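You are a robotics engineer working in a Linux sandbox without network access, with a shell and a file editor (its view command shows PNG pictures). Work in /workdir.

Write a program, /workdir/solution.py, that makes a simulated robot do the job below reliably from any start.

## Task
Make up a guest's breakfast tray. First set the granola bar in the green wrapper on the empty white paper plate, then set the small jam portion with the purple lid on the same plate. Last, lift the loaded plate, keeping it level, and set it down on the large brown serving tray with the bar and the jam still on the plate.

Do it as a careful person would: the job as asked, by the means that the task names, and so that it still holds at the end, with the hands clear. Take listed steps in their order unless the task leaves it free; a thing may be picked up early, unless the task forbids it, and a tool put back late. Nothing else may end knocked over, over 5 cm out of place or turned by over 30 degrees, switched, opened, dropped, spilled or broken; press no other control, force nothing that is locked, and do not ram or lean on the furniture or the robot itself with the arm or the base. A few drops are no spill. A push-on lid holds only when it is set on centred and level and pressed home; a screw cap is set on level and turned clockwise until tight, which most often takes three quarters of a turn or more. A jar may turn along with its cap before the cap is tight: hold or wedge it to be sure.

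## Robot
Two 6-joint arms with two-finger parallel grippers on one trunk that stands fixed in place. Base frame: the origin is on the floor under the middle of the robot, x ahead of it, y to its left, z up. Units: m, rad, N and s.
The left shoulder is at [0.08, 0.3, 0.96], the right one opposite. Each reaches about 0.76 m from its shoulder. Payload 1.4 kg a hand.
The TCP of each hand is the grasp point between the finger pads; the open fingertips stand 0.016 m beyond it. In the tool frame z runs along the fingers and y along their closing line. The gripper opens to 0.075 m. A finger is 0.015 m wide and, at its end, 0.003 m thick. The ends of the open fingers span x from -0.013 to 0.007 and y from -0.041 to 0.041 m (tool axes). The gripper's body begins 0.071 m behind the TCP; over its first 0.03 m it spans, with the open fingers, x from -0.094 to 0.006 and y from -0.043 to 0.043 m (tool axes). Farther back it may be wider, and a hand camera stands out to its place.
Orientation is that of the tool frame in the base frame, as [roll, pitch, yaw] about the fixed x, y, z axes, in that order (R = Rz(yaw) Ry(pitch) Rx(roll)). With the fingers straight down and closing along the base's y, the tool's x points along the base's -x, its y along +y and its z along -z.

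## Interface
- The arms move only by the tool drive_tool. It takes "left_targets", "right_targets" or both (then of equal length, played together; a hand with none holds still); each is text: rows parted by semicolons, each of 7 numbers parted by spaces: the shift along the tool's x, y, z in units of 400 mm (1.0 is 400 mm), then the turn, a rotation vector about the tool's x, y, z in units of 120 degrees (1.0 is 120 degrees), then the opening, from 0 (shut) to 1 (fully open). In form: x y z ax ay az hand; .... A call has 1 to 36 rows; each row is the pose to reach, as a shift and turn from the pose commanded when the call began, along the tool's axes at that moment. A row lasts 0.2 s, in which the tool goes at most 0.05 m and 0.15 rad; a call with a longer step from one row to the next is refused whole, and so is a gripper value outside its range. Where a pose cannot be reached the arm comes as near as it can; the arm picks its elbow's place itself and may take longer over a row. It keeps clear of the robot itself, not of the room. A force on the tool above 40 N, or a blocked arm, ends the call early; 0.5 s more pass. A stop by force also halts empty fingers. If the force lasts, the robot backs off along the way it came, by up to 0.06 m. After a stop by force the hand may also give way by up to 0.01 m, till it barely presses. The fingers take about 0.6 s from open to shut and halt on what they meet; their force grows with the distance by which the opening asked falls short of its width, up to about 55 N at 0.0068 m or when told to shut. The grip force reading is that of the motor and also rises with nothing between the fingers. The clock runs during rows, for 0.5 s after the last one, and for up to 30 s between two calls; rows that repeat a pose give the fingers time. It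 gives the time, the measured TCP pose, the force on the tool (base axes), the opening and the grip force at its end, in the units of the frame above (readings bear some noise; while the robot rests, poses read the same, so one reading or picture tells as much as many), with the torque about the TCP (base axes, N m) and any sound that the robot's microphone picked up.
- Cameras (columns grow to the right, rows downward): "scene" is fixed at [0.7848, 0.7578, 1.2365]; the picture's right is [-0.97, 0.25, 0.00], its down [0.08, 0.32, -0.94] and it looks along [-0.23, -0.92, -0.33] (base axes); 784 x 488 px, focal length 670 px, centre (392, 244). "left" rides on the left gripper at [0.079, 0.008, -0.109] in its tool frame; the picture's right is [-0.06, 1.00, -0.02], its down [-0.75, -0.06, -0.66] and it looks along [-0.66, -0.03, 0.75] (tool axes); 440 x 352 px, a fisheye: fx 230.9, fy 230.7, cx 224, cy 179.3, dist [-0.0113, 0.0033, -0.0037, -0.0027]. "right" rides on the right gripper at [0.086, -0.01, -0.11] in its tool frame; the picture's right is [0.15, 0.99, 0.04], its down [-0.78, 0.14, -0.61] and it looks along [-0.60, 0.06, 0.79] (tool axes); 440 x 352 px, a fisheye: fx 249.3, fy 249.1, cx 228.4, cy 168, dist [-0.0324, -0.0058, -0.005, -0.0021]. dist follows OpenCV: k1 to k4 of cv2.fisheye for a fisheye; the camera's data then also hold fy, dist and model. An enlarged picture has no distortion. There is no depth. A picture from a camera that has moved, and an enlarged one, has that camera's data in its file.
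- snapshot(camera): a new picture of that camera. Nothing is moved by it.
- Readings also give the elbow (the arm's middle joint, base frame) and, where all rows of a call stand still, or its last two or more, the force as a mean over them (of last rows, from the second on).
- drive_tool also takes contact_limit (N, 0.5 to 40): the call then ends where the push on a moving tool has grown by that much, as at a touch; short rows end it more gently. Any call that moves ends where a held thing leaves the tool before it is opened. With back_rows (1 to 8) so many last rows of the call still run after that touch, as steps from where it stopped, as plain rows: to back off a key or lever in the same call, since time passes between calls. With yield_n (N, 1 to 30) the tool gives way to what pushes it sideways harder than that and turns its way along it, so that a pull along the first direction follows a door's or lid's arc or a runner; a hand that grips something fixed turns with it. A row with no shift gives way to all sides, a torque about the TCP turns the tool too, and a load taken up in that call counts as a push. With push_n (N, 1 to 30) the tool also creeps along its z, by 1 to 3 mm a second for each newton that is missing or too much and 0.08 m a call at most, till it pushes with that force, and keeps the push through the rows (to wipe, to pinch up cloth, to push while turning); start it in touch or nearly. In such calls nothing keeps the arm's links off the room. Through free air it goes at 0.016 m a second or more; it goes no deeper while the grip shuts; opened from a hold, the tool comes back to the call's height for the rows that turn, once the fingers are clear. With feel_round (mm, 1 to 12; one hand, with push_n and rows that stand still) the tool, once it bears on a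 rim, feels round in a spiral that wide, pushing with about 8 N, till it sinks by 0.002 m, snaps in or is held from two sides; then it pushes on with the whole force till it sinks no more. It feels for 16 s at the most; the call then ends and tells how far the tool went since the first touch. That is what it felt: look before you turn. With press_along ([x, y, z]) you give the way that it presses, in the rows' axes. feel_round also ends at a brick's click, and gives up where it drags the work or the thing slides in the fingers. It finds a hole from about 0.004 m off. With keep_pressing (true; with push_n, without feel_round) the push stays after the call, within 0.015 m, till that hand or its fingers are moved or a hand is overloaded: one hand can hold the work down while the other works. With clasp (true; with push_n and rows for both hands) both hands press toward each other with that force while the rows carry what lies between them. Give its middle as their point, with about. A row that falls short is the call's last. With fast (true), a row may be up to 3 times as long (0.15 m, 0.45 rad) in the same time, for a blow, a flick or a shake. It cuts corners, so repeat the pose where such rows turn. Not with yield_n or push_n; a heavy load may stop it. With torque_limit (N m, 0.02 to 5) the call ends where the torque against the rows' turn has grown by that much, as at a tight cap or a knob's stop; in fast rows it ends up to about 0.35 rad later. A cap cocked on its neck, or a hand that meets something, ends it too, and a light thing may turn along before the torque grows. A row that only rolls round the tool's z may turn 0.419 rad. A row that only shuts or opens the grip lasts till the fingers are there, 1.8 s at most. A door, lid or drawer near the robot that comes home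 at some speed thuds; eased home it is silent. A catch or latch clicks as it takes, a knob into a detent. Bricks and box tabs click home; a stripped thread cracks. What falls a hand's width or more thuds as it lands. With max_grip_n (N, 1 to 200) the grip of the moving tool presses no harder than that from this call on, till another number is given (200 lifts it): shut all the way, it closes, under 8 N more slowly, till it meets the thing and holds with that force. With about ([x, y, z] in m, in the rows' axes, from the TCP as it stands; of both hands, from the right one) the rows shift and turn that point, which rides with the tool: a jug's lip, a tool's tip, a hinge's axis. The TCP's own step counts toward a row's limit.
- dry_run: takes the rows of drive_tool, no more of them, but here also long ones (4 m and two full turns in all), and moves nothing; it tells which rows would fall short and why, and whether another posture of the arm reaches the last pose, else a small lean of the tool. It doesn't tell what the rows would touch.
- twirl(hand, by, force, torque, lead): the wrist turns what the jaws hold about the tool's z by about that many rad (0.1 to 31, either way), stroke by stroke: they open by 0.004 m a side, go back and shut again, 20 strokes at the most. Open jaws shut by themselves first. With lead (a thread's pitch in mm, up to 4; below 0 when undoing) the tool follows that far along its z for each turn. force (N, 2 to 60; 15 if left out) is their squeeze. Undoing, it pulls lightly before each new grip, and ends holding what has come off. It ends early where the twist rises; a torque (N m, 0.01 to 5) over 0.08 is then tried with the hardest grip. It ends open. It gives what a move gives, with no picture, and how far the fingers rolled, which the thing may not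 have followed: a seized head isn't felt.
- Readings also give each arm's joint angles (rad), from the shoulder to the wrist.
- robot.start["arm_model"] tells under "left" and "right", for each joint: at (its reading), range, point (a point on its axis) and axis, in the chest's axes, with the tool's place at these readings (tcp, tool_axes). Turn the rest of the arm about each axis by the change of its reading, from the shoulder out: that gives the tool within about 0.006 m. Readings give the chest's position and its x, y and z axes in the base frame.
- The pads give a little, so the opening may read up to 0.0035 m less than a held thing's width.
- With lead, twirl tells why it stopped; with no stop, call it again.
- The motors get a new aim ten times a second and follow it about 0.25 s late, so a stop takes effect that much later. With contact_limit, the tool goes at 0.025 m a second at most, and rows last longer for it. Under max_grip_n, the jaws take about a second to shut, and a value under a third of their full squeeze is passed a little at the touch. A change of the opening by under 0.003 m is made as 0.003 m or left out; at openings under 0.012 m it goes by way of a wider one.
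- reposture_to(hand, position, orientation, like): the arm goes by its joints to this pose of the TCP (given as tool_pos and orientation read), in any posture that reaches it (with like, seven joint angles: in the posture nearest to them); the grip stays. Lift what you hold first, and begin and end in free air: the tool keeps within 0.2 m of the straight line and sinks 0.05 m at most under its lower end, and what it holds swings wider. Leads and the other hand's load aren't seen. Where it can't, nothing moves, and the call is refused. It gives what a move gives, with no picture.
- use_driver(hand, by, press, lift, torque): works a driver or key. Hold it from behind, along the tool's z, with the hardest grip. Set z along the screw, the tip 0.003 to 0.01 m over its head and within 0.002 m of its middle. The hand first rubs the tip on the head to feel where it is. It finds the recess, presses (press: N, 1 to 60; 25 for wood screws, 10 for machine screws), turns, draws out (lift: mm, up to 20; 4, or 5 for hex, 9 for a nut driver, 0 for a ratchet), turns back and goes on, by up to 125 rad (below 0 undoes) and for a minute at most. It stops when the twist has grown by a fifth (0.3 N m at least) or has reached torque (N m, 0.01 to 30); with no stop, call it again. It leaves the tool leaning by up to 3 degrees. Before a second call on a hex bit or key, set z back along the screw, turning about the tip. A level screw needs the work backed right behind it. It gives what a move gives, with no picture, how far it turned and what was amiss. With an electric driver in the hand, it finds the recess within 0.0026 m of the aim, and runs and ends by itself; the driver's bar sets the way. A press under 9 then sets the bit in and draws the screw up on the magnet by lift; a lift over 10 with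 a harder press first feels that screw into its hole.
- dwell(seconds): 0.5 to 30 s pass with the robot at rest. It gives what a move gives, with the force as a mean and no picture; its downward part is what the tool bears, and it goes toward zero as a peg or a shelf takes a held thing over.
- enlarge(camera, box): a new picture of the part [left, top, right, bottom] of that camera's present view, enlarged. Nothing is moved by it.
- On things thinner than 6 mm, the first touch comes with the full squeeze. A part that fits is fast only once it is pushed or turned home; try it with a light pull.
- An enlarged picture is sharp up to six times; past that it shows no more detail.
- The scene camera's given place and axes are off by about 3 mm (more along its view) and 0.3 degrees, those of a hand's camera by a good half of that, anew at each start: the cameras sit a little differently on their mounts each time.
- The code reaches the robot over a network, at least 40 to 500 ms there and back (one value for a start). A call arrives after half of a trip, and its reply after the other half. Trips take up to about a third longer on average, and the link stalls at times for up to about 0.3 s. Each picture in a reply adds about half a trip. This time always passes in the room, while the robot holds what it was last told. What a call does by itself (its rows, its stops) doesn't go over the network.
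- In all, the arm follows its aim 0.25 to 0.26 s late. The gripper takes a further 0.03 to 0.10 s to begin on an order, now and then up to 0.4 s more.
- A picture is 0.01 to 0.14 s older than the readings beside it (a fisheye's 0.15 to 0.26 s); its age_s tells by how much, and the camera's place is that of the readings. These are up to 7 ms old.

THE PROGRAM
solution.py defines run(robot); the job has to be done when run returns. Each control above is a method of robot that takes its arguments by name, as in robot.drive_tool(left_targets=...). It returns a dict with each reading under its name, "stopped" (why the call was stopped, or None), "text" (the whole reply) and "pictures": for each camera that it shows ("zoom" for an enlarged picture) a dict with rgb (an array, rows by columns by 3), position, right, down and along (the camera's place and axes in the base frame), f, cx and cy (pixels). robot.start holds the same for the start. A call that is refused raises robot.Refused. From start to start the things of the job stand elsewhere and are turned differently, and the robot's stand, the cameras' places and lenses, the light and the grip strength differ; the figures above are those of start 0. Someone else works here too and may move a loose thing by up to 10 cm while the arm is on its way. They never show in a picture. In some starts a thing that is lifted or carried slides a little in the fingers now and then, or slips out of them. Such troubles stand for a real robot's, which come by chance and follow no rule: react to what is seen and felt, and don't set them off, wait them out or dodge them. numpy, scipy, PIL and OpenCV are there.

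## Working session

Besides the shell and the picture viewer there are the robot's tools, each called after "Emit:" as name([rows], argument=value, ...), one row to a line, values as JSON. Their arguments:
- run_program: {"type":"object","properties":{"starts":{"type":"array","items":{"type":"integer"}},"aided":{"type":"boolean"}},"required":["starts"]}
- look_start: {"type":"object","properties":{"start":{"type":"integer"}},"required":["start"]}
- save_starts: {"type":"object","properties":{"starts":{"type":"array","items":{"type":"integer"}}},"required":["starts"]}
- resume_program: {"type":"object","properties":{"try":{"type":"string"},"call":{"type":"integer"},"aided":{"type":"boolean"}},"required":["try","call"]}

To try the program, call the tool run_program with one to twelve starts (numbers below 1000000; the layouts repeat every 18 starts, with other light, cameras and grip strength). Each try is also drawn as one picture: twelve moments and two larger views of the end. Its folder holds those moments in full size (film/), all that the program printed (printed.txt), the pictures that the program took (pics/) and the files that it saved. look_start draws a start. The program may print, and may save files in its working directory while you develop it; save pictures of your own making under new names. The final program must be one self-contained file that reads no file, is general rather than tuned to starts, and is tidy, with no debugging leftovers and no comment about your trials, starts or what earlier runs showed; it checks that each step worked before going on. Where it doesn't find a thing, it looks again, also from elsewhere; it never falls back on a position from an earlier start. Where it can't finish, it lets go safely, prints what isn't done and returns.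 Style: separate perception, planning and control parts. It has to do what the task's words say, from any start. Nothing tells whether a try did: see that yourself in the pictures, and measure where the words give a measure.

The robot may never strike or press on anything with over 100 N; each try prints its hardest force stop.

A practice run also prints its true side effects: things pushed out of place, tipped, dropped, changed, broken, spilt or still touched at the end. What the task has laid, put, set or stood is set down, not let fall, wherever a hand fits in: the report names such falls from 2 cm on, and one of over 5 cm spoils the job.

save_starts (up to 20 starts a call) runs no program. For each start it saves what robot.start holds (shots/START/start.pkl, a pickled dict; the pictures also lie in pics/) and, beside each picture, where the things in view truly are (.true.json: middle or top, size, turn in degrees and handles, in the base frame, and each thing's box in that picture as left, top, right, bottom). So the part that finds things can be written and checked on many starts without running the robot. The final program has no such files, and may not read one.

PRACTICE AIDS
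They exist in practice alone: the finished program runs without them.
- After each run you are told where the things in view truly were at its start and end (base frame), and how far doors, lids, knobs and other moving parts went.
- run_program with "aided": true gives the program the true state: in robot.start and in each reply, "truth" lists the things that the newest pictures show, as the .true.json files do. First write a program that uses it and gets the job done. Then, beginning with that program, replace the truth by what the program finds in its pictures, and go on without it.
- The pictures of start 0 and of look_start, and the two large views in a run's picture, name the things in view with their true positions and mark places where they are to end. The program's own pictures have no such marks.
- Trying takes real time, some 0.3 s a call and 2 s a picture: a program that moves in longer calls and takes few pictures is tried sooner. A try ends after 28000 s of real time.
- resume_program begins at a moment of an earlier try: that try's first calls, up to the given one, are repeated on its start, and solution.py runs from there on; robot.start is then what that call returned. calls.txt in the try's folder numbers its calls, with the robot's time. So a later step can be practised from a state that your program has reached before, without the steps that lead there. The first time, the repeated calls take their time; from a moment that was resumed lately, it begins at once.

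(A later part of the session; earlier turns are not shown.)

```bash
cd /workdir/dev && cat src/a_geometry.py src/b_perception.py
```

```text
"""Set the granola bar and the jam on the paper plate, then the plate on the serving tray.

The arms' readings are off by several degrees, so every approach is guided by the hand's own
camera: the outlines of the things in a picture tell where the hand truly is against them.
"""
from contextlib import suppress
from dataclasses import dataclass, replace
from itertools import product

import cv2
import numpy as np
from scipy.optimize import least_squares
from scipy.spatial.transform import Rotation

# ======================================================================================
# Geometry
# ======================================================================================

AHEAD, LEFT, UP = np.eye(3)
FINGERS_DOWN = np.diag([-1.0, 1.0, -1.0])
DEG = np.pi / 180


def turn(vector):
    """Rotation matrix of a rotation vector (or a stack of them)."""
    return Rotation.from_rotvec(vector).as_matrix()


def rotvec(matrix):
    return Rotation.from_matrix(matrix).as_rotvec()


def angle_between(axes, others):
    return np.linalg.norm(rotvec(axes.T @ others), axis=-1)


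def unit(v):
    return v / (np.linalg.norm(v, axis=-1, keepdims=True) + 1e-12)


def heading(angle):
    return np.stack([np.cos(angle), np.sin(angle), np.zeros(np.shape(angle))], axis=-1)


def bearing(v):
    return np.arctan2(v[1], v[0])


def span(v):
    """Level length of a vector."""
    return np.hypot(v[..., 0], v[..., 1])


def wrap(angle, period=2 * np.pi):
    return (angle + period / 2) % period - period / 2


@dataclass
class Pose:
    """A rigid frame: its origin and its axes as columns."""
    p: np.ndarray
    R: np.ndarray

    def __call__(self, points):
        return np.asarray(points) @ self.R.T + self.p

    def __matmul__(self, other):
        return Pose(self(other.p), self.R @ other.R)

    def inverse(self):
        return Pose(-self.R.T @ self.p, self.R.T)

    def shifted(self, by):
        return Pose(self.p + by, self.R)

    def dipped(self, angle, pivot):
        """The pose turned about a point so that its z axis points lower by this angle."""
        dip = turn(angle * unit(np.cross(UP, self.R[:, 2])))
        return Pose(pivot + dip @ (self.p - pivot), dip @ self.R)

    def distance(self, other):
        """How far apart two poses are; a turn counts by the arc of a short lever."""
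        return max(np.linalg.norm(other.p - self.p), 0.33 * angle_between(self.R, other.R))

    def toward(self, other, part):
        return Pose(self.p + part * (other.p - self.p),
                    self.R @ turn(part * rotvec(self.R.T @ other.R)))


class Kinematics:
    """Closed-form model of one arm: a swivel, three parallel hinges and a two-joint wrist."""
    JOINTS = [0, 1, 3, 4, 5, 6]

    def __init__(self, start, side):
        model, chest = start["arm_model"][side], np.array(start["chest position"])
        self.rest = np.array(model["at"])[self.JOINTS]
        self.limits = np.array(model["range"])[self.JOINTS]
        self.points = np.array(model["point"])[self.JOINTS] + chest
        self.axes = unit(np.array(model["axis"])[self.JOINTS])
        self.tool = Pose(np.array(model["tcp"]) + chest, turn(rotvec(np.array(model["tool_axes"]).T)))
        self.base = self.points[0]
        points, axes = self.points, self.axes
        wrist = points[4] + axes[4] * ((points[5] - points[4]) @ axes[4])
        self.wrist = self.tool.inverse()(wrist)
        self.links = np.linalg.norm(np.diff([*points[1:4], wrist], axis=0), axis=1)
        along = self.tool.R[:, 2]
        self.signs = np.sign([axes[0, 2], 1, 1, 1, axes[4] @ np.cross(along, axes[1]), axes[5] @ along])
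        self.zero = np.zeros(6)
        self.zero = self.rest - self.solve(self.tool.p, self.tool.R)[0]

    def solve(self, p, R):
        """Joint angles for tool poses (stacks allowed), and the reach that is left to spare."""
        upper, fore, hand = self.links
        wrist = p + R @ self.wrist - self.base
        swivel = np.arctan2(wrist[..., 1], wrist[..., 0])
        local = turn(-swivel[..., None] * UP) @ R
        slope = np.arctan2(local[..., 0, 2], local[..., 2, 2]) % (2 * np.pi)
        out = span(wrist) - hand * np.sin(slope) - span(self.points[1] - self.base)
        high = wrist[..., 2] - hand * np.cos(slope) - (self.points[1] - self.base)[2]
        reach = np.hypot(out, high)
        elbow = np.arccos(np.clip((reach ** 2 - upper ** 2 - fore ** 2) / (2 * upper * fore), -1, 1))
        shoulder = np.arctan2(out, high) - np.arctan2(fore * np.sin(elbow), upper + fore * np.cos(elbow))
        pin = np.sin(slope)[..., None] * local[..., 2, :] - np.cos(slope)[..., None] * local[..., 0, :]
        angles = np.stack([swivel, shoulder, elbow, slope - shoulder - elbow,
                           np.arcsin(np.clip(local[..., 1, 2], -1, 1)),
                           np.arctan2(pin[..., 1], -pin[..., 0])], axis=-1)
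        return self.zero + self.signs * angles, upper + fore - reach

    def slack(self, p, R):
        """About how many metres the poses lie inside what the arm can do (below 0: outside)."""
        angles, spare = self.solve(p, R)
        room = np.minimum(angles - self.limits[:, 0], self.limits[:, 1] - angles).min(axis=-1)
        return np.minimum(spare, 0.15 * room)


# The gripper, in tool axes. A finger's corners are given with y counted from its inner face.
FULL_OPENING = 0.075
FINGERTIP = np.array([[x, y, 0.016] for x in (-0.004, 0.007) for y in (0, 0.003)])
FINGER = np.array([*FINGERTIP, [0.007, 0, -0.06], [0.007, 0.028, -0.06], [0.007, 0.028, -0.047],
                   [-0.05, 0.028, -0.05], [-0.06, 0, -0.06]])
PALM = np.array(list(product((-0.094, 0.008), (-0.055, 0.055), (-0.05, -0.13))))


def finger_points(corners, width):
    """These corners on both fingers at the given opening, one array a finger."""
    return [(corners + LEFT * width / 2) * [1, side, 1] for side in (1, -1)]


# ======================================================================================
# Perception
# ======================================================================================

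PLATE_RADIUS, PLATE_WELL, PLATE_HEIGHT, PLATE_FLOOR = 0.1075, 0.074, 0.017, 0.006
TRAY_SIZE, TRAY_WALL, TRAY_FLOOR = np.array([0.4, 0.3, 0.018]), 0.014, 0.008
BAR_SIZE = np.array([0.109, 0.034, 0.0155])
JAM_SIZE = np.array([0.0505, 0.037, 0.014])
RING = 60
FAINT, BOLD = 0.003, 0.025      # edges on white and others: change of brightness, as a share per pixel
CLEAR = 0.7                     # the share of an edge in view that shows when it is found beyond doubt
UNSEEN = 0.2                    # what a hidden stretch of an edge counts for
REVERSED = 0.7                  # and one whose shading is the other way round, as on white against white


def plate_shape():
    """The plate's rim."""
    return np.array([PLATE_RADIUS * heading(k * 2 * np.pi / RING) + PLATE_HEIGHT * UP for k in range(RING)])


def tray_shape(corner=0.025):
    """The tray's rim, then its foot."""
    ring = []
    for k, signs in enumerate([(1, 1, 2), (-1, 1, 2), (-1, -1, 2), (1, -1, 2)]):
        centre = (TRAY_SIZE / 2 - [corner, corner, 0]) * signs
        ring += [centre + corner * heading(a * DEG) for a in np.linspace(90 * k, 90 * k + 90, 7)]
    ring = np.array(ring + ring[:1])
    way = np.r_[0, np.cumsum(span(np.diff(ring, axis=0)))]
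    even = np.linspace(0, way[-1], RING, endpoint=False)
    rim = np.stack([np.interp(even, way, ring[:, k]) for k in range(3)], axis=1)
    return np.concatenate([rim, rim * [*(1 - 2 * TRAY_WALL / TRAY_SIZE[:2]), 0]])


def bar_shape(rounding=0.007):
    ball = unit(np.array([d for d in product((0, 0.45, 1), repeat=3) if max(d) == 1]))
    corner = BAR_SIZE / 2 - rounding + rounding * ball
    return np.concatenate([corner * signs for signs in product((-1, 1), repeat=3)]) + UP * BAR_SIZE / 2


def jam_shape():
    return np.array([JAM_SIZE * [x, y, 1] for x in (-0.5, 0.5) for y in (-0.5, 0.5)])


X, Y, Z, YAW, SCALE, TILT_X, TILT_Y = range(7)


def placed(shape, state):
    """A shape's points in the base frame, for one state or a stack of them."""
    state = np.asarray(state)
    tilt = np.stack([state[..., TILT_X], state[..., TILT_Y], 0 * state[..., X]], axis=-1)
    axes = turn(tilt) @ turn(state[..., YAW, None] * UP)
    return state[..., None, :3] + state[..., SCALE, None, None] * (shape @ np.swapaxes(axes, -1, -2))


class View:
    """One picture with its camera."""
    BINS = 24

    def __init__(self, picture):
        self.data = picture
        self.rgb = picture["rgb"].astype(np.float32)
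        self.size = np.array(self.rgb.shape[1::-1])
        self.camera = Pose(np.array(picture["position"]),
                           np.array([picture[k] for k in ("right", "down", "along")]).T)
        self.focal = np.array([picture["f"], picture.get("fy", picture["f"])])
        self.centre = np.array([picture["cx"], picture["cy"]])
        self.fisheye = picture.get("model") == "fisheye"
        self.hidden = np.ones(self.rgb.shape[:2], np.uint8)
        self.hidden[3:-3, 3:-3] = 0
        if self.fisheye:
            unlit = (cv2.blur(self.rgb.max(axis=2), (5, 5)) < 9).astype(np.uint8)
            self.hidden |= cv2.dilate(unlit, np.ones((13, 13), np.uint8))
        self.burnt = cv2.erode(cv2.blur(self.rgb.min(axis=2), (3, 3)), np.ones((5, 5), np.uint8)) > 249
        self.brightness = np.log(cv2.GaussianBlur(self.rgb.mean(axis=2), (0, 0), 1.0) + 20)
        self.edge_maps = {}

    def project(self, points):
        d = (points - self.camera.p) @ self.camera.R
        off = span(d) + 1e-9
        angle = np.arctan2(off, d[..., 2])
        if self.fisheye:
            radius = angle * np.polyval([*self.data["dist"][::-1], 1], np.minimum(angle, 1.2) ** 2)
        else:
            radius = np.tan(np.minimum(angle, 1.4))
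        return self.centre + self.focal * d[..., :2] * (radius / off)[..., None]

    def rays(self, pixels):
        """Unit directions (base frame) through these pixels."""
        flat = (np.asarray(pixels, float) - self.centre) / self.focal
        radius = span(flat) + 1e-9
        if self.fisheye:
            table = np.linspace(0, 1.2, 100)
            angle = np.interp(radius, table * np.polyval([*self.data["dist"][::-1], 1], table ** 2), table)
        else:
            angle = np.arctan(radius)
        sideways = flat * (np.sin(angle) / radius)[..., None]
        return np.concatenate([sideways, np.cos(angle)[..., None]], axis=-1) @ self.camera.R.T

    def index(self, pixels):
        whole = np.clip(np.rint(pixels), 0, self.size - 1).astype(int)
        return whole[..., 1], whole[..., 0]

    def shows(self, pixels):
        return self.hidden[self.index(pixels)] == 0

    def shows_edges(self, pixels):
        return self.shows(pixels) & ~self.burnt[self.index(pixels)]

    def hide(self, points, margin=5):
        """Mark the picture of a convex body as covering what lies behind it."""
        hull = cv2.convexHull(np.rint(self.project(points)).astype(np.int32))
        cv2.fillConvexPoly(self.hidden, hull, 1)
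        cv2.polylines(self.hidden, [hull], True, 1, 2 * margin)

    def sharp_falls(self, way, faintest):
        """How clearly the picture darkens in a sharp step along a direction, and against it.

        Soft shadows do not count, and faint steps only where the picture is about white.
        """
        normal, tangent = heading(way)[:2], heading(way + np.pi / 2)[:2]
        offsets = np.stack(np.meshgrid(*[np.arange(-7, 8)] * 2), axis=-1)
        streak = np.exp(-(offsets @ normal / 0.7) ** 2 - (offsets @ tangent / 4) ** 2)
        fall = np.stack(np.gradient(cv2.filter2D(-self.brightness, -1, streak / streak.sum()))[::-1], axis=-1)
        across = fall @ normal
        step = np.rint(4 * normal[::-1]).astype(int)
        beside = (np.roll(across, step, (0, 1)) + np.roll(across, -step, (0, 1))) / 2
        sharp = np.clip(np.abs(across) - np.sign(across) * beside, 0, np.abs(across))
        darkness = np.quantile(self.brightness, 0.95) - self.brightness
        needed = np.clip(FAINT * np.exp(3 * darkness), faintest, BOLD)
        clear = sharp ** 2 / (sharp ** 2 + needed ** 2) * (unit(fall) @ normal) ** 16
        return clear * (across > 0), clear * (across < 0)

    def edges(self, spread, faintest):
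        """For each direction, how clearly the picture darkens that way within `spread` pixels."""
        if (spread, faintest) not in self.edge_maps:
            if spread == 0:
                halves = [self.sharp_falls(k * 2 * np.pi / self.BINS, faintest) for k in range(self.BINS // 2)]
                maps = np.concatenate(list(zip(*halves)))
            else:
                disc = cv2.getStructuringElement(cv2.MORPH_ELLIPSE, (2 * spread + 1,) * 2)
                maps = [cv2.GaussianBlur(cv2.dilate(cv2.GaussianBlur(m, (0, 0), 1.2), disc), (0, 0), spread / 2)
                        for m in self.edges(0, faintest)]
            self.edge_maps[spread, faintest] = np.array(maps, np.float32)
        return self.edge_maps[spread, faintest]


def outward(ring):
    """Outward normals of closed rings of pixels."""
    along = unit(np.roll(ring, -1, axis=-2) - np.roll(ring, 1, axis=-2))
    normals = along[..., ::-1] * [1, -1]
    facing = (normals * (ring - ring.mean(axis=-2, keepdims=True))).sum(axis=(-1, -2), keepdims=True)
    return normals * np.sign(facing)


def silhouette(pixels):
    """The outer edge of one ring of pixels, or of two rings that lie one over the other."""
    upper, lower = pixels[..., :RING, :], pixels[..., RING:, :]
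    if not lower.size:
        return upper
    return np.where(((lower - upper) * outward(upper)).sum(axis=-1, keepdims=True) > 0, lower, upper)


def ring_score(view, ring, polarity, spread):
    """The share of a ring that runs along edges: darker outside (polarity 1) or inside (-1)."""
    normals = polarity * outward(ring)
    bins = np.rint(np.arctan2(normals[..., 1], normals[..., 0]) * view.BINS / (2 * np.pi)).astype(int)
    edges = view.edges(spread, FAINT if polarity > 0 else BOLD)
    due, reversed_ = (edges[((bins + k) % view.BINS, *view.index(ring))] for k in (0, view.BINS // 2))
    along_edge = np.maximum(due, REVERSED * (polarity > 0) * reversed_)
    return np.where(view.shows_edges(ring), along_edge, UNSEEN).mean(axis=-1)


def best_guess(score, unknowns, tries):
    """The z, taken as about standard normal, with the best score(z, spread): coarse to fine, by sampling."""
    random = np.random.default_rng(0)
    guesses = random.normal(size=(tries, unknowns)) * random.uniform(0.4, 1.3, (tries, 1))
    for spread, keep in ((8, 100), (8, 60), (4, 40), (4, 30), (2, 25), (2, 20), (1, 15), (1, 15), (0, 15), (0, 15)):
        best = guesses[np.argsort(0.002 * (guesses ** 2).sum(axis=1) - score(guesses, spread))[:keep]]
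        a, b, c = best[random.integers(keep, size=(3, 700))]
        jitter = (spread + 1) * 10 ** random.uniform(-3, -1.5, (700, 1)) * random.normal(size=a.shape)
        guesses = np.concatenate([best, a + np.maximum(random.uniform(-0.3, 0.8, (700, 1)), 0) * (b - c) + jitter])
    return guesses[0]


class EdgeMatch:
    """Points of a brightness edge that lie near a ring of pixels."""
    NOISE = 1.5

    def __init__(self, view, ring, polarity, reach):
        self.normals = outward(ring)
        steps = np.arange(-reach - 1, reach + 1.01, 0.25)
        tangents = self.normals[:, ::-1] * [-1, 1]
        grid = ring[:, None] + steps[:, None] * self.normals[:, None]
        profile = np.mean([cv2.remap(view.brightness, (grid + k * tangents[:, None]).astype(np.float32), None,
                                     cv2.INTER_CUBIC) for k in range(-3, 4)], axis=0)
        fall = polarity * (profile[:, :-8] - profile[:, 8:]) / 2
        fall = np.maximum(fall, -REVERSED ** 2 * (polarity > 0) * fall)
        peak = fall.argmax(axis=1)
        self.pixels = ring + steps[4:-4][peak, None] * self.normals
        self.used = ((peak > 0) & (peak < fall.shape[1] - 1) & (fall.max(axis=1) > FAINT)
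                     & view.shows(self.pixels) & view.shows(ring))

    def errors(self, pixels):
        return ((silhouette(pixels) - self.pixels) * self.normals).sum(axis=1)[self.used]


class PatchMatch:
    """The convex outline of a patch of colour, as its extent in each of many directions."""
    NOISE = 3.0
    WAYS = np.array([heading(a * DEG)[:2] for a in range(0, 360, 10)])

    def __init__(self, view, outline):
        self.outline = outline
        extent = outline @ self.WAYS.T
        self.extent = extent.max(axis=0)
        covered = cv2.dilate(view.hidden, np.ones((5, 5), np.uint8))[view.index(outline)] > 0
        self.used = ~((extent > self.extent - 0.5) & covered[:, None]).any(axis=0)
        self.middle = (outline.min(axis=0) + outline.max(axis=0)) / 2

    def errors(self, pixels):
        """Where the patch runs into something that hides it, the thing may reach farther."""
        beyond = (pixels @ self.WAYS.T).max(axis=0) - self.extent
        return np.where(self.used, beyond, np.minimum(beyond, 0))

    def mean_error(self, pixels):
        return np.abs(self.errors(pixels)).sum() / self.used.sum()


def colour_patches(view, colour, white):
    """Outlines of the green or purple patches in a picture, given the counter's colour in it."""
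    rgb = cv2.GaussianBlur(view.rgb, (0, 0), 0.7) / white
    red, green, blue = np.moveaxis(rgb, 2, 0)
    if colour == "green":
        tint = green - np.maximum(red, blue)
        sure = tint > 0.03 + 0.16 * green
    else:
        tint = (0.4 * red + 0.6 * blue) - green
        balanced = (red - green > 0.3 * (blue - green)) & (blue - green > 0.55 * (red - green))
        sure = (tint > 0.03 + 0.09 * green) & balanced
    sure = cv2.morphologyEx((sure & (view.hidden == 0)).astype(np.uint8), cv2.MORPH_CLOSE, np.ones((5, 5), np.uint8))
    count, labels, boxes, _ = cv2.connectedComponentsWithStats(sure)
    patches = []
    for label in 1 + np.argsort(-boxes[1:, 4])[:8]:
        left, top, wide, tall, area = boxes[label]
        if area < 20:
            break
        window = np.s_[max(top - 4, 0):top + tall + 4, max(left - 4, 0):left + wide + 4]
        core = (labels[window] == label).astype(np.uint8)
        cue = tint[window] / (rgb[window].mean(axis=2) + 0.6)
        level = 0.4 * np.median(cue[core > 0])
        cue = cue * cv2.dilate(core, np.ones((5, 5), np.uint8))
        fine = cv2.resize(cue.astype(np.float32), None, fx=4, fy=4, interpolation=cv2.INTER_LINEAR) > level
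        hull = cv2.convexHull(cv2.findNonZero(fine.astype(np.uint8)))[:, 0]
        patches.append(PatchMatch(view, (hull - 1.5) / 4 + [window[1].start, window[0].start]))
    return [patch for patch in patches if patch.used.mean() > 0.4]
```

```bash
cd /workdir/dev && cat src/d_planning.py src/y_debug.py; cat pl.py ev.sh
```

```text
# ======================================================================================
# Planning
# ======================================================================================

PAD = np.array([0.0005, 0.0, 0.009])    # where the fingertips meet a low thing, in tool axes
CARRY_HEIGHT = 0.033                    # just over the rims and the food, so that nothing can fall far
HEADROOM = 0.048                        # how high over a grip the hand has to reach for that
CAMERA_RADIUS = 0.013
LEAST_SLACK = 0.005                     # an elbow that gets straighter than this may snap through
FINGER_SKIN = np.array([[x, y, 0.016 - back]
                        for back in (0, 0.007, 0.015, 0.025, 0.037, 0.05, 0.063)
                        for x in np.linspace(0.007, -0.004 - 0.7 * back, 3)
                        for y in (0, 0.003 + 0.4 * back)])
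FINGER_ROOT = np.array([[x, y, z] for x, y in ((0.007, 0.028), (-0.02, 0.028), (-0.05, 0.028), (-0.094, 0.012))
                        for z in (-0.05, -0.065)])
RIM_PITCH = 28 * DEG                    # the slope of the plate's wall, along which the fingers pinch it
LOADED_DROOP = 2 * DEG                  # how far the wrist gives under the plate
RIM_BITE = 0.02
RIM_OPENING = 0.026
RELEASE = 0.011                         # how far the fingers open to let go of food
BARRED = 1000                           # the cost from which a pose is ruled out


def hand_axes(yaw, lean, side_tilt=0.0):
    """Fingers down and closing across `yaw`, then leaned so that they point along it. Takes stacks."""
    yaw, lean, side_tilt = (np.asarray(a, float)[..., None] for a in (yaw, lean, side_tilt))
    return turn(yaw * UP) @ turn(side_tilt * AHEAD) @ turn(-lean * LEFT) @ FINGERS_DOWN


def grid(*ranges):
    return [a.ravel() for a in np.meshgrid(*ranges, indexing="ij")]


def both_fingers(corners, R, opening):
    """Points of both fingers from the TCP, for stacks of tool axes and openings."""
    one = corners + np.asarray(opening)[..., None, None] / 2 * LEFT
    return np.concatenate([one, one * [1, -1, 1]], axis=-2) @ np.swapaxes(R, -1, -2)


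def shortfall(value, wanted):
    """0 where a value has the wanted size, growing to 1 where it is zero."""
    return np.maximum(1 - value / wanted, 0) ** 2


@dataclass
class Grasp:
    """A hand pose with the opening to come in with. A hold that is not firm only serves to shift a thing."""
    pose: Pose
    opening: float
    held: Pose              # the thing in tool axes, once it is held: x along the fingers, z up
    size: np.ndarray        # its size along those axes
    firm: bool

    @property
    def corners(self):
        return self.size * list(product((-0.5, 0.5), (-0.5, 0.5), (0, 1)))


class Planner:
    """Chooses hand poses for one arm by rating many candidates."""

    def __init__(self, world, kinematics, eye, camera_in_tool):
        self.world, self.kinematics, self.eye, self.camera = world, kinematics, eye, camera_in_tool

    def slack(self, p, R):
        read = self.eye.as_read(Pose(p, R))
        return self.kinematics.slack(read.p, read.R)

    def outward(self, place):
        return bearing(place - self.kinematics.base)

    def lookout(self, yaw, distance=0.42):
        """A high pose from which the hand's camera overlooks the counter in this direction."""
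        base = np.array([*self.kinematics.base[:2], self.world.counter + 0.18])
        return Pose(base + distance * heading(yaw), hand_axes(yaw, 32 * DEG))

    def carried(self, pose, grasp):
        """The pose over this one that holds food at carrying height."""
        lowest = (pose @ grasp.held)(grasp.corners)[:, 2].min()
        return pose.shifted((self.world.counter + CARRY_HEIGHT - lowest) * UP)

    def short_of(self, goal, grasp):
        """From where to look before setting food down. A leaning hand comes more upright, which raises its camera."""
        lean = np.arctan2(span(goal.R[:, 2]), -goal.R[2, 2])
        upright = goal.dipped(np.clip(lean - 30 * DEG, 0, 0.014 / grasp.size[0]), goal.p)
        return self.carried(upright, grasp).shifted(-0.045 * np.cross(goal.R[:, 1], UP))

    def gap(self, points, things):
        """The least distance from each set of points to these things."""
        gaps = [np.ones(points.shape[:-2])]
        for thing in things:
            if thing.state is not None:
                inset = self.world.inset(thing, points)
                top = thing.place[2] + thing.size[2]
                if thing.polarity:
                    top = np.where(inset > 0, self.world.ground(points, [thing]), top)
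                apart = np.stack([-inset, points[..., 2] - top], axis=-1)
                gaps.append((span(np.maximum(apart, 0)) + np.minimum(apart.max(axis=-1), 0)).min(axis=-1))
        return np.min(gaps, axis=0)

    def camera_gap(self, p, R, things):
        lens = (p + R @ self.camera)[:, None]
        return np.minimum(self.gap(lens, things), lens[:, 0, 2] - self.world.counter) - CAMERA_RADIUS

    def lean_for_plate(self):
        """The least lean at which the hand reaches the middle of the plate."""
        leans = np.arange(0, 48, 2) * DEG
        R = hand_axes(self.outward(self.world.plate.place), leans)
        reached = self.slack(self.world.plate.place + 0.012 * UP - R @ PAD, R) > 0.008
        return leans[reached][0] if reached.any() else leans[-1]

    def approach(self, food, present=None):
        """How to lay hands on a piece of food, or None. Prefers the present grasp."""
        far = span(food.place - self.kinematics.base) > 0.63
        grasp = self.pick(food, present and present.pose.R)
        if grasp is None or far and (not grasp.firm or present is not None and present.opening == 0):
            return self.hook(food) or grasp
        return grasp

    def pick(self, food, present=None):
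        """The best way to take a piece of food by two opposite sides, or None. Prefers the present tool axes."""
        world = self.world
        size = food.size * food.state[SCALE]
        quarter, skew, lean, side_tilt, part = grid(
            range(0, 4, 1 if size[0] < FULL_OPENING - 0.015 else 2), np.arange(-45, 46, 5) * DEG,
            np.arange(-18, 52, 3) * DEG, np.array([-5, 0, 5]) * DEG, np.linspace(-0.3, 0.3, 7))
        length, width = size[quarter % 2], size[1 - quarter % 2]
        way, offset = food.state[YAW] + quarter * np.pi / 2, part * length
        R = hand_axes(way + skew, lean, side_tilt)
        p = food.place + offset[:, None] * heading(way) - R @ PAD + 0.008 * UP
        slack = np.minimum(self.slack(p, R), self.slack(p + HEADROOM * UP, R) + 0.012)
        upright = np.maximum(self.lean_for_plate() - lean, 0)
        firm = (upright < 13 * DEG) & (np.abs(part) < 0.21) & (np.abs(skew) < 21 * DEG)
        cost = ((skew / (12 * DEG)) ** 2 + (side_tilt / (4 * DEG)) ** 2 + 6 * shortfall(slack, 0.015)
                + ((lean - 30 * DEG) / (30 * DEG)) ** 2 + (part / 0.2) ** 2 + 1.5 * (quarter % 2)
                + np.where(firm, (offset / 0.012) ** 2 + (upright / (6 * DEG)) ** 2, 12))
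        if present is not None:
            cost += np.minimum(angle_between(present, R) / (15 * DEG), 2)
        best = [k for k in np.argsort(cost) if slack[k] > LEAST_SLACK][:1500]
        if not best:
            return None
        k, play = grid(best, [0.014, 0.026, 0.04])
        p, R, opening = p[k], R[k], np.minimum(width[k] + play, FULL_OPENING)
        fingers = both_fingers(FINGER_SKIN, R, opening)
        p[:, 2] = food.place[2] - fingers[..., 2].min(axis=1)
        fingers += p[:, None]
        others = [t for t in (world.bar, world.jam, world.plate, world.tray) if t is not food and t.state is not None]
        beside = [t for t in others if not (t.polarity and world.inset(t, food.place) > 0)]
        own, near, lens = self.gap(fingers, [food]), self.gap(fingers, beside), self.camera_gap(p, R, others)
        total = (cost[k] + 6 * shortfall(own, 0.012) + 6 * shortfall(near, 0.01) + 6 * shortfall(lens, 0.014)
                 + 10 * play + BARRED * ((own < 0.003) | (lens < 0.003)))
        choice = total.argmin()
        trace("pick", food.name, "cost", total[choice], "skew/lean/side", np.array([skew, lean, side_tilt])[:, k[choice]] / DEG, "off", offset[k[choice]], "need", self.lean_for_plate() / DEG, "slack", slack[k[choice]], "gaps", np.array([own, near, lens])[:, choice].round(3), "open", opening[choice], firm[k[choice]])  #DBG
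        if total[choice] >= BARRED:
            return None
        pose, k = Pose(p[choice], R[choice]), k[choice]
        yaw = way[k] + skew[k]
        squared = Pose(food.place + offset[k] * (heading(way[k]) - heading(yaw)), turn(yaw * UP))
        return Grasp(pose, opening[choice], pose.inverse() @ squared, np.array([length[k], width[k], size[2]]), firm[k])

    def hook(self, food):
        """For food too far off to grasp: the shut fingers on their side, over its far edge or on its top. Or None."""
        size, yaw = food.size * food.state[SCALE], self.outward(food.place)
        lean, beyond = grid(np.arange(41, 66, 2) * DEG, np.arange(-0.05, 0.07, 0.003))
        R = hand_axes(yaw, lean) @ turn(-np.pi / 2 * UP)
        spot = food.place + size[2] * UP + beyond[:, None] * heading(yaw)
        p = spot + 0.003 * UP - R @ FINGERTIP.mean(axis=0)
        slack, inset = self.slack(p, R), self.world.inset(food, spot)
        far_edge = beyond[inset > 0].max()
        cost = (((beyond - far_edge - 0.012) / 0.008) ** 2 + lean / (5 * DEG) + 4 * shortfall(slack, 0.012)
                + BARRED * ((slack < LEAST_SLACK) | ((beyond < 0) & (inset < 0.006))))
        choice = cost.argmin()
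        trace("hook", cost[choice], lean[choice] / DEG, beyond[choice] - far_edge, slack[choice])  #DBG
        if cost[choice] >= BARRED:
            return None
        pose = Pose(p[choice], R[choice])
        return Grasp(pose, 0.0, pose.inverse() @ Pose(food.place, turn(yaw * UP)), size, False)

    def set_aside(self, food, grasp):
        """The hand pose that leaves badly held food on the counter close by, lying handier for the next grasp.

        It comes no nearer to the counter's front edge than it or the plate's middle is already.
        """
        world = self.world
        steps = np.arange(-0.09, 0.091, 0.01)
        dx, dy, part = grid(steps, steps, np.linspace(0, 1, 5))
        shift = np.c_[dx, dy, 0 * dx]
        start = grasp.pose @ grasp.held
        spot = start.p + shift
        swing = wrap(self.outward(food.place) - bearing(start.R[:, 0]))
        R = turn(part[:, None] * swing * UP) @ grasp.pose.R
        p = spot - R @ grasp.held.p
        way = start.p + 0.005 * UP + np.linspace(0.5, 1, 3)[:, None] * shift[:, None]
        room = self.gap(way, {*world.food, world.plate, world.tray} - {food}) - grasp.size[0] / 2
        cost = (((span(spot - self.kinematics.base) - 0.56) / 0.04) ** 2 + (span(shift) / 0.05) ** 2
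                + ((1 - part) * swing / (15 * DEG)) ** 2
                + 20 * shortfall(room, 0.025) + 20 * shortfall(self.slack(p, R), 0.01)
                + BARRED * (spot[:, 0] < min(start.p[0], world.plate.place[0]) - 0.001))
        choice = cost.argmin()
        trace("aside", cost[choice], shift[choice], part[choice] * swing / DEG)  #DBG
        return Pose(p[choice], R[choice])

    def drag(self, food, grasp):
        """The way along which to slide hooked food: into the plate's well, if it lies on its wall."""
        if self.world.lies_on(food, self.world.plate):
            return 0.5 * (self.world.plate.place - food.place) * [1, 1, 0]
        return self.set_aside(food, grasp).p - grasp.pose.p

    def set_down(self, food, grasp, present=None):
        """The hand pose that sets a held piece of food in the plate's well, beside the other piece, or None.

        The first piece goes off the middle to leave room.
        """
        world, plate = self.world, self.world.plate
        other = world.jam if food is world.bar else world.bar
        held, (length, width, _) = grasp.held, grasp.size
        steps = np.arange(-0.048, 0.049, 0.006)
        dx, dy, swing, tip = grid(steps, steps, np.arange(-48, 49, 8) * DEG, np.arange(-3, 16, 3) * DEG)
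        yaw = self.outward(plate.place) + swing
        R = hand_axes(yaw, np.arctan2(-held.R[0, 2], -held.R[2, 2]) + tip)
        spot = plate.place + np.c_[dx, dy, np.full(len(dx), PLATE_FLOOR)]
        p = spot - R @ held.p
        slack = self.slack(p, R)
        keep = (slack > LEAST_SLACK) & (np.hypot(dx, dy) < 0.05)
        if not keep.any():
            return None
        dx, dy, swing, tip, yaw, R, p, slack = (a[keep] for a in (dx, dy, swing, tip, yaw, R, p, slack))
        edge = np.array(list(product(np.linspace(-0.5, 0.5, 5) * length, np.linspace(-0.5, 0.5, 3) * width, [0.005])))
        edge = p[:, None] + held(edge) @ np.swapaxes(R, 1, 2)
        fingers = p[:, None] + both_fingers(FINGER_SKIN, R, width + RELEASE)
        tips = p[:, None] + both_fingers(FINGERTIP, R, width + RELEASE)
        extent = np.maximum(span(edge - plate.place).max(axis=1), span(tips - plate.place).max(axis=1) + 0.012)
        overhang = np.maximum(extent - PLATE_WELL + 0.004, 0)
        near = self.gap(np.concatenate([edge, fingers], axis=1), [other])
        lens = self.camera_gap(p, R, [other, plate, world.tray])
        cost = ((overhang / 0.006) ** 2 + (tip / (5 * DEG)) ** 2 + (swing / (40 * DEG)) ** 2
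                + (dx ** 2 + dy ** 2) / 0.04 ** 2 + 5 * shortfall(slack, 0.015) + 20 * shortfall(near, 0.01)
                + 6 * shortfall(lens, 0.014) + BARRED * (lens < 0.002))
        if other.state is None or world.inset(plate, other.place) < 0:
            cost += 10 * shortfall(np.abs(dy * np.cos(yaw) - dx * np.sin(yaw)), 0.032)
        if present is not None:
            cost += np.minimum(span(p - present.p) / 0.02, 1) + angle_between(present.R, R) / (20 * DEG)
        choice = cost.argmin()
        trace("place", food.name, "cost", cost[choice], "d", np.array([dx, dy])[:, choice], "swing/tip", np.array([swing, tip])[:, choice] / DEG, "slack/over/near/lens", np.array([slack, overhang, near, lens])[:, choice].round(3))  #DBG
        return Pose(p[choice], R[choice]) if cost[choice] < BARRED else None

    def rim_grip(self, present=None):
        """The pose in which the open fingers straddle the plate's rim, and the way in; or None."""
        world, plate = self.world, self.world.plate
        swing, roll = grid(np.arange(-60, 61, 5) * DEG, [-np.pi / 2, np.pi / 2])
        yaw = self.outward(plate.place) + swing
        tilt = turn([*plate.state[TILT_X:], 0])
        inward = heading(yaw) @ tilt.T
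        R = tilt @ hand_axes(yaw, np.pi / 2 - RIM_PITCH) @ turn(roll[:, None] * UP)
        p = plate.place + PLATE_HEIGHT * tilt[:, 2] - PLATE_RADIUS * inward - R @ [-0.002, 0, 0.016 - RIM_BITE]
        fingers = both_fingers(np.concatenate([FINGER_SKIN, FINGER_ROOT]), R, RIM_OPENING)
        lowest = ((p[:, None] + both_fingers(FINGERTIP, R, RIM_OPENING) - plate.place) @ tilt[:, 2]).min(axis=1)
        p += (0.003 - lowest)[:, None] * tilt[:, 2]
        slack = np.minimum(self.slack(p + HEADROOM * UP, R), self.slack(p - 0.05 * inward, R))
        way_in = np.concatenate([(p - back * inward)[:, None] + fingers for back in (0, 0.02, 0.04)], axis=1)
        near = self.gap(way_in, [world.tray])
        food = self.gap(p[:, None] + fingers - 0.01 * UP, [world.bar, world.jam])
        cost = ((swing / (40 * DEG)) ** 2 + (yaw / (40 * DEG)) ** 2 + 5 * shortfall(slack, 0.02)
                + 8 * shortfall(near, 0.012) + 8 * shortfall(food, 0.008) + BARRED * (slack < LEAST_SLACK))
        if present is not None:
            cost += angle_between(present, R) / (15 * DEG)
        choice = cost.argmin()
        trace("rim", cost[choice], "yaw/roll", np.array([yaw, roll])[:, choice] / DEG, np.array([slack, near, food])[:, choice])  #DBG
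        return (Pose(p[choice], R[choice]), inward[choice]) if cost[choice] < BARRED else None

    def landing(self, held, present=None):
        """The hand pose that sets the held plate level on the tray with the fingers clear of its rim, or None.

        `held` is the plate's pose in tool axes.
        """
        tray = self.world.tray
        steps = np.arange(-0.08, 0.081, 0.008)
        dx, dy, swing = grid(steps, steps, np.arange(-60, 61, 5) * DEG)
        yaw = self.outward(tray.place) + swing
        R = turn(yaw[:, None] * UP) @ turn(-LOADED_DROOP * LEFT) @ turn(-bearing(held.R[2]) * UP) @ held.R.T
        spot = tray.place + np.c_[dx, dy, np.full(len(dx), TRAY_FLOOR)]
        p = spot - R @ held.p
        slack = np.minimum(self.slack(p + HEADROOM * UP, R), self.slack(p - 0.04 * R[:, :, 2], R))
        room = self.world.inset(tray, spot) - PLATE_RADIUS
        fingers = p[:, None] + both_fingers(np.concatenate([FINGER_SKIN, FINGER_ROOT]), R, RIM_OPENING)
        low = fingers[..., 2] < tray.place[2] + tray.size[2] + 0.002
        inside = np.where(low, self.world.inset(tray, fingers) - TRAY_WALL / 2, 1).min(axis=1)
        cost = ((dx ** 2 + dy ** 2) / 0.025 ** 2 + (swing / (40 * DEG)) ** 2 + 5 * shortfall(slack, 0.02)
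                + 30 * shortfall(room, 0.035) + np.minimum(2 * shortfall(inside, 0.01), 2)
                + BARRED * ((slack < LEAST_SLACK) | (room < 0.005)))
        if present is not None:
            cost += np.minimum(span(p - present.p) / 0.02, 1) + angle_between(present.R, R) / (40 * DEG)
        choice = cost.argmin()
        trace("landing", cost[choice], np.array([dx, dy, slack, room, inside])[:, choice], swing[choice] / DEG)  #DBG
        return Pose(p[choice], R[choice]) if cost[choice] < BARRED else None


import pickle, copy
DEBUG = {"n": 0, "save": True, "ims": [], "lines": []}


def trace(*a):
    line = " ".join(f"{x:.4g}" if isinstance(x, (float, np.floating)) else
                    np.array2string(x, precision=4, suppress_small=True, max_line_width=300) if isinstance(x, np.ndarray) else str(x) for x in a)
    DEBUG["lines"].append(line)
    if DEBUG["save"]:
        with open("notes.txt", "a") as f:
            print(line, file=f)


def record(world, reader, wanted, ignored, loose):
    im = reader.view.data["rgb"][..., ::-1].copy()
    edge = cv2.morphologyEx(reader.view.hidden, cv2.MORPH_GRADIENT, np.ones((2, 2), np.uint8)) > 0
    im[edge] = (255, 160, 0)
    for s in reader.found:
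        px = reader.outline(s, reader.eye.error)
        if s.thing.polarity:
            for u in silhouette(px):
                cv2.circle(im, tuple(int(round(x)) for x in np.clip(u, -999, 2999)), 1, (0, 0, 255), -1)
        else:
            cv2.polylines(im, [cv2.convexHull(np.rint(px).astype(np.int32))], True, (0, 255, 255), 1)
    DEBUG["n"] += 1
    cv2.putText(im, f"{DEBUG['n']} {reader.eye.name}", (4, im.shape[0] - 6), 0, .6, (0, 255, 0), 2)
    trace("LOOK", DEBUG["n"], reader.eye.name, "err", reader.eye.error * [1 / DEG, 1 / DEG, 1e3], "+-", np.sqrt(np.diag(reader.eye.doubt)) * [1 / DEG, 1 / DEG, 1e3],
          *[x for s in reader.found for x in ("|", s.thing.name, (s.state * [1, 1, 1, 1 / DEG, 1, 1 / DEG, 1 / DEG]).round(3))])
    DEBUG["ims"].append(im)
    if DEBUG["save"]:
        cv2.imwrite(f"look{DEBUG['n']:02d}.jpg", im)
        pickle.dump(dict(pic=reader.view.data, hidden=reader.view.hidden, pivot=reader.pivot, before=DEBUG["before"],
                         after={s.thing.name: s.state for s in reader.found}, error=reader.eye.error,
                         wanted=[t.name for t in wanted], ignored=[t.name for t in ignored], held=loose), open(f"look{DEBUG['n']:02d}.pkl", "wb"))


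def tell(robot, tag):
    for t in robot.snapshot(camera="scene").get("truth") or []:
        if t["name"] in ("granola bar", "paper plate", "jam portion"):
            trace("TRUTH", tag, t["name"], t["centre"], "yaw", t["yaw"], "tilt", t["tilt"], t["foot_top_z"])


def watch(robot, tag):
    if robot.start.get("truth"):
        r = robot.snapshot(camera="scene")
        trace("WATCH", tag, *[f"| {t['name'].split()[1][:4]} {t['centre']} y{t['yaw']:.0f} t{t['tilt']}" for t in r.get("truth") or []
                              if t["name"] in ("granola bar", "paper plate", "jam portion", "serving tray")])


def closeup(robot, P, name, half=0.16):
    if not robot.start.get("truth"):
        return
    DEBUG["c"] = DEBUG.get("c", 0) + 1
    name = f"{DEBUG['c']:02d}{name}"
    v = View(robot.start["pictures"]["scene"])
    u = v.project(P)
    h = v.focal[0] * half / np.linalg.norm(P - v.camera.p) * np.array([1, .62])
    u = np.clip(u, h, v.size - h)
    r = robot.enlarge(camera="scene", box=[int(x) for x in (*(u - h), *(u + h))])
    cv2.imwrite(f"close_{name}.jpg", r["pictures"]["zoom"]["rgb"][..., ::-1])
    trace("TRUTH", name, *[f"| {t['name'].split()[1][:4]} {t['centre']} y{t['yaw']:.0f} t{t['tilt']}" for t in r.get("truth") or []
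                           if t["name"] in ("granola bar", "paper plate", "jam portion", "serving tray")])



def _read(self, view, eye, *a, _plain=World.read, **k):
    DEBUG["before"] = copy.deepcopy(dict(counter=self.counter, eye=(eye.name, eye.error, eye.doubt),
                                         things={t.name: (t.state, t.scale_doubt) for t in (self.plate, self.tray, *self.food)}))
    return _plain(self, view, eye, *a, **k)


World.read = _read
import re,sys,numpy as np
for d in sys.argv[1:]:
    out=[];last=None;g=''
    for l in open(d+'/notes.txt'):
        m=re.match(r'r t ([\d.]+) .* w ([\d.]+) ([\d.]+)',l)
        if m: g=f"w{float(m[2])*1e3:.1f}f{float(m[3]):.0f}"
        if l.startswith('held shown'): a=l.split();out.append(f"LOOK({float(a[4]):.2f}/{float(a[2]):.2f})")
        m=re.match(r'(?:TRUTH \d\d(in|shut|up|over|landed|out)|WATCH part ([\d.]+)) ',l)
        if m:
            o={a:(np.array(eval(b)),float(c),float(t)) for a,b,c,t in re.findall(r'\| (\w+) (\[.*?\]) y(-?\d+) t(\d+)',l)}
            if 'plat' not in o: continue
            if m[1]=='in': z0=o['plat'][0][2]
            hop=''
            if all(k in o for k in('bar','port')):
                y=np.radians(o['plat'][1]);R=np.array([[np.cos(y),np.sin(y)],[-np.sin(y),np.cos(y)]])
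                now=np.array([R@(o[k][0]-o['plat'][0])[:2] for k in('bar','port')])
                if last is not None and np.linalg.norm(now-last,axis=1).max()>.004: hop=' HOP%d'%(np.linalg.norm(now-last,axis=1).max()*1e3)
                last=now
            out.append(f"{m[1] or m[2][:3]}:t{o['plat'][2]:.0f} h{(o['plat'][0][2]-z0)*1e3:.0f} {g}{hop}")
    print(d.split('/')[-1],' | '.join(out[1:]),'\n')
#!/bin/bash
# compact events
for d in "$@"; do echo -n "${d##*/}: "; grep -E "^(==|aside|REPO)|stopped" $d/notes.txt | sed -E 's/granola | portion|paper //g; s/^== //; s/ left//; s/^aside.*/ASIDE/; s/^[lr] t ([0-9.]+).*stopped/STOP@\1/' | cut -c1-60 | tr '\n' ';'; echo; done
```

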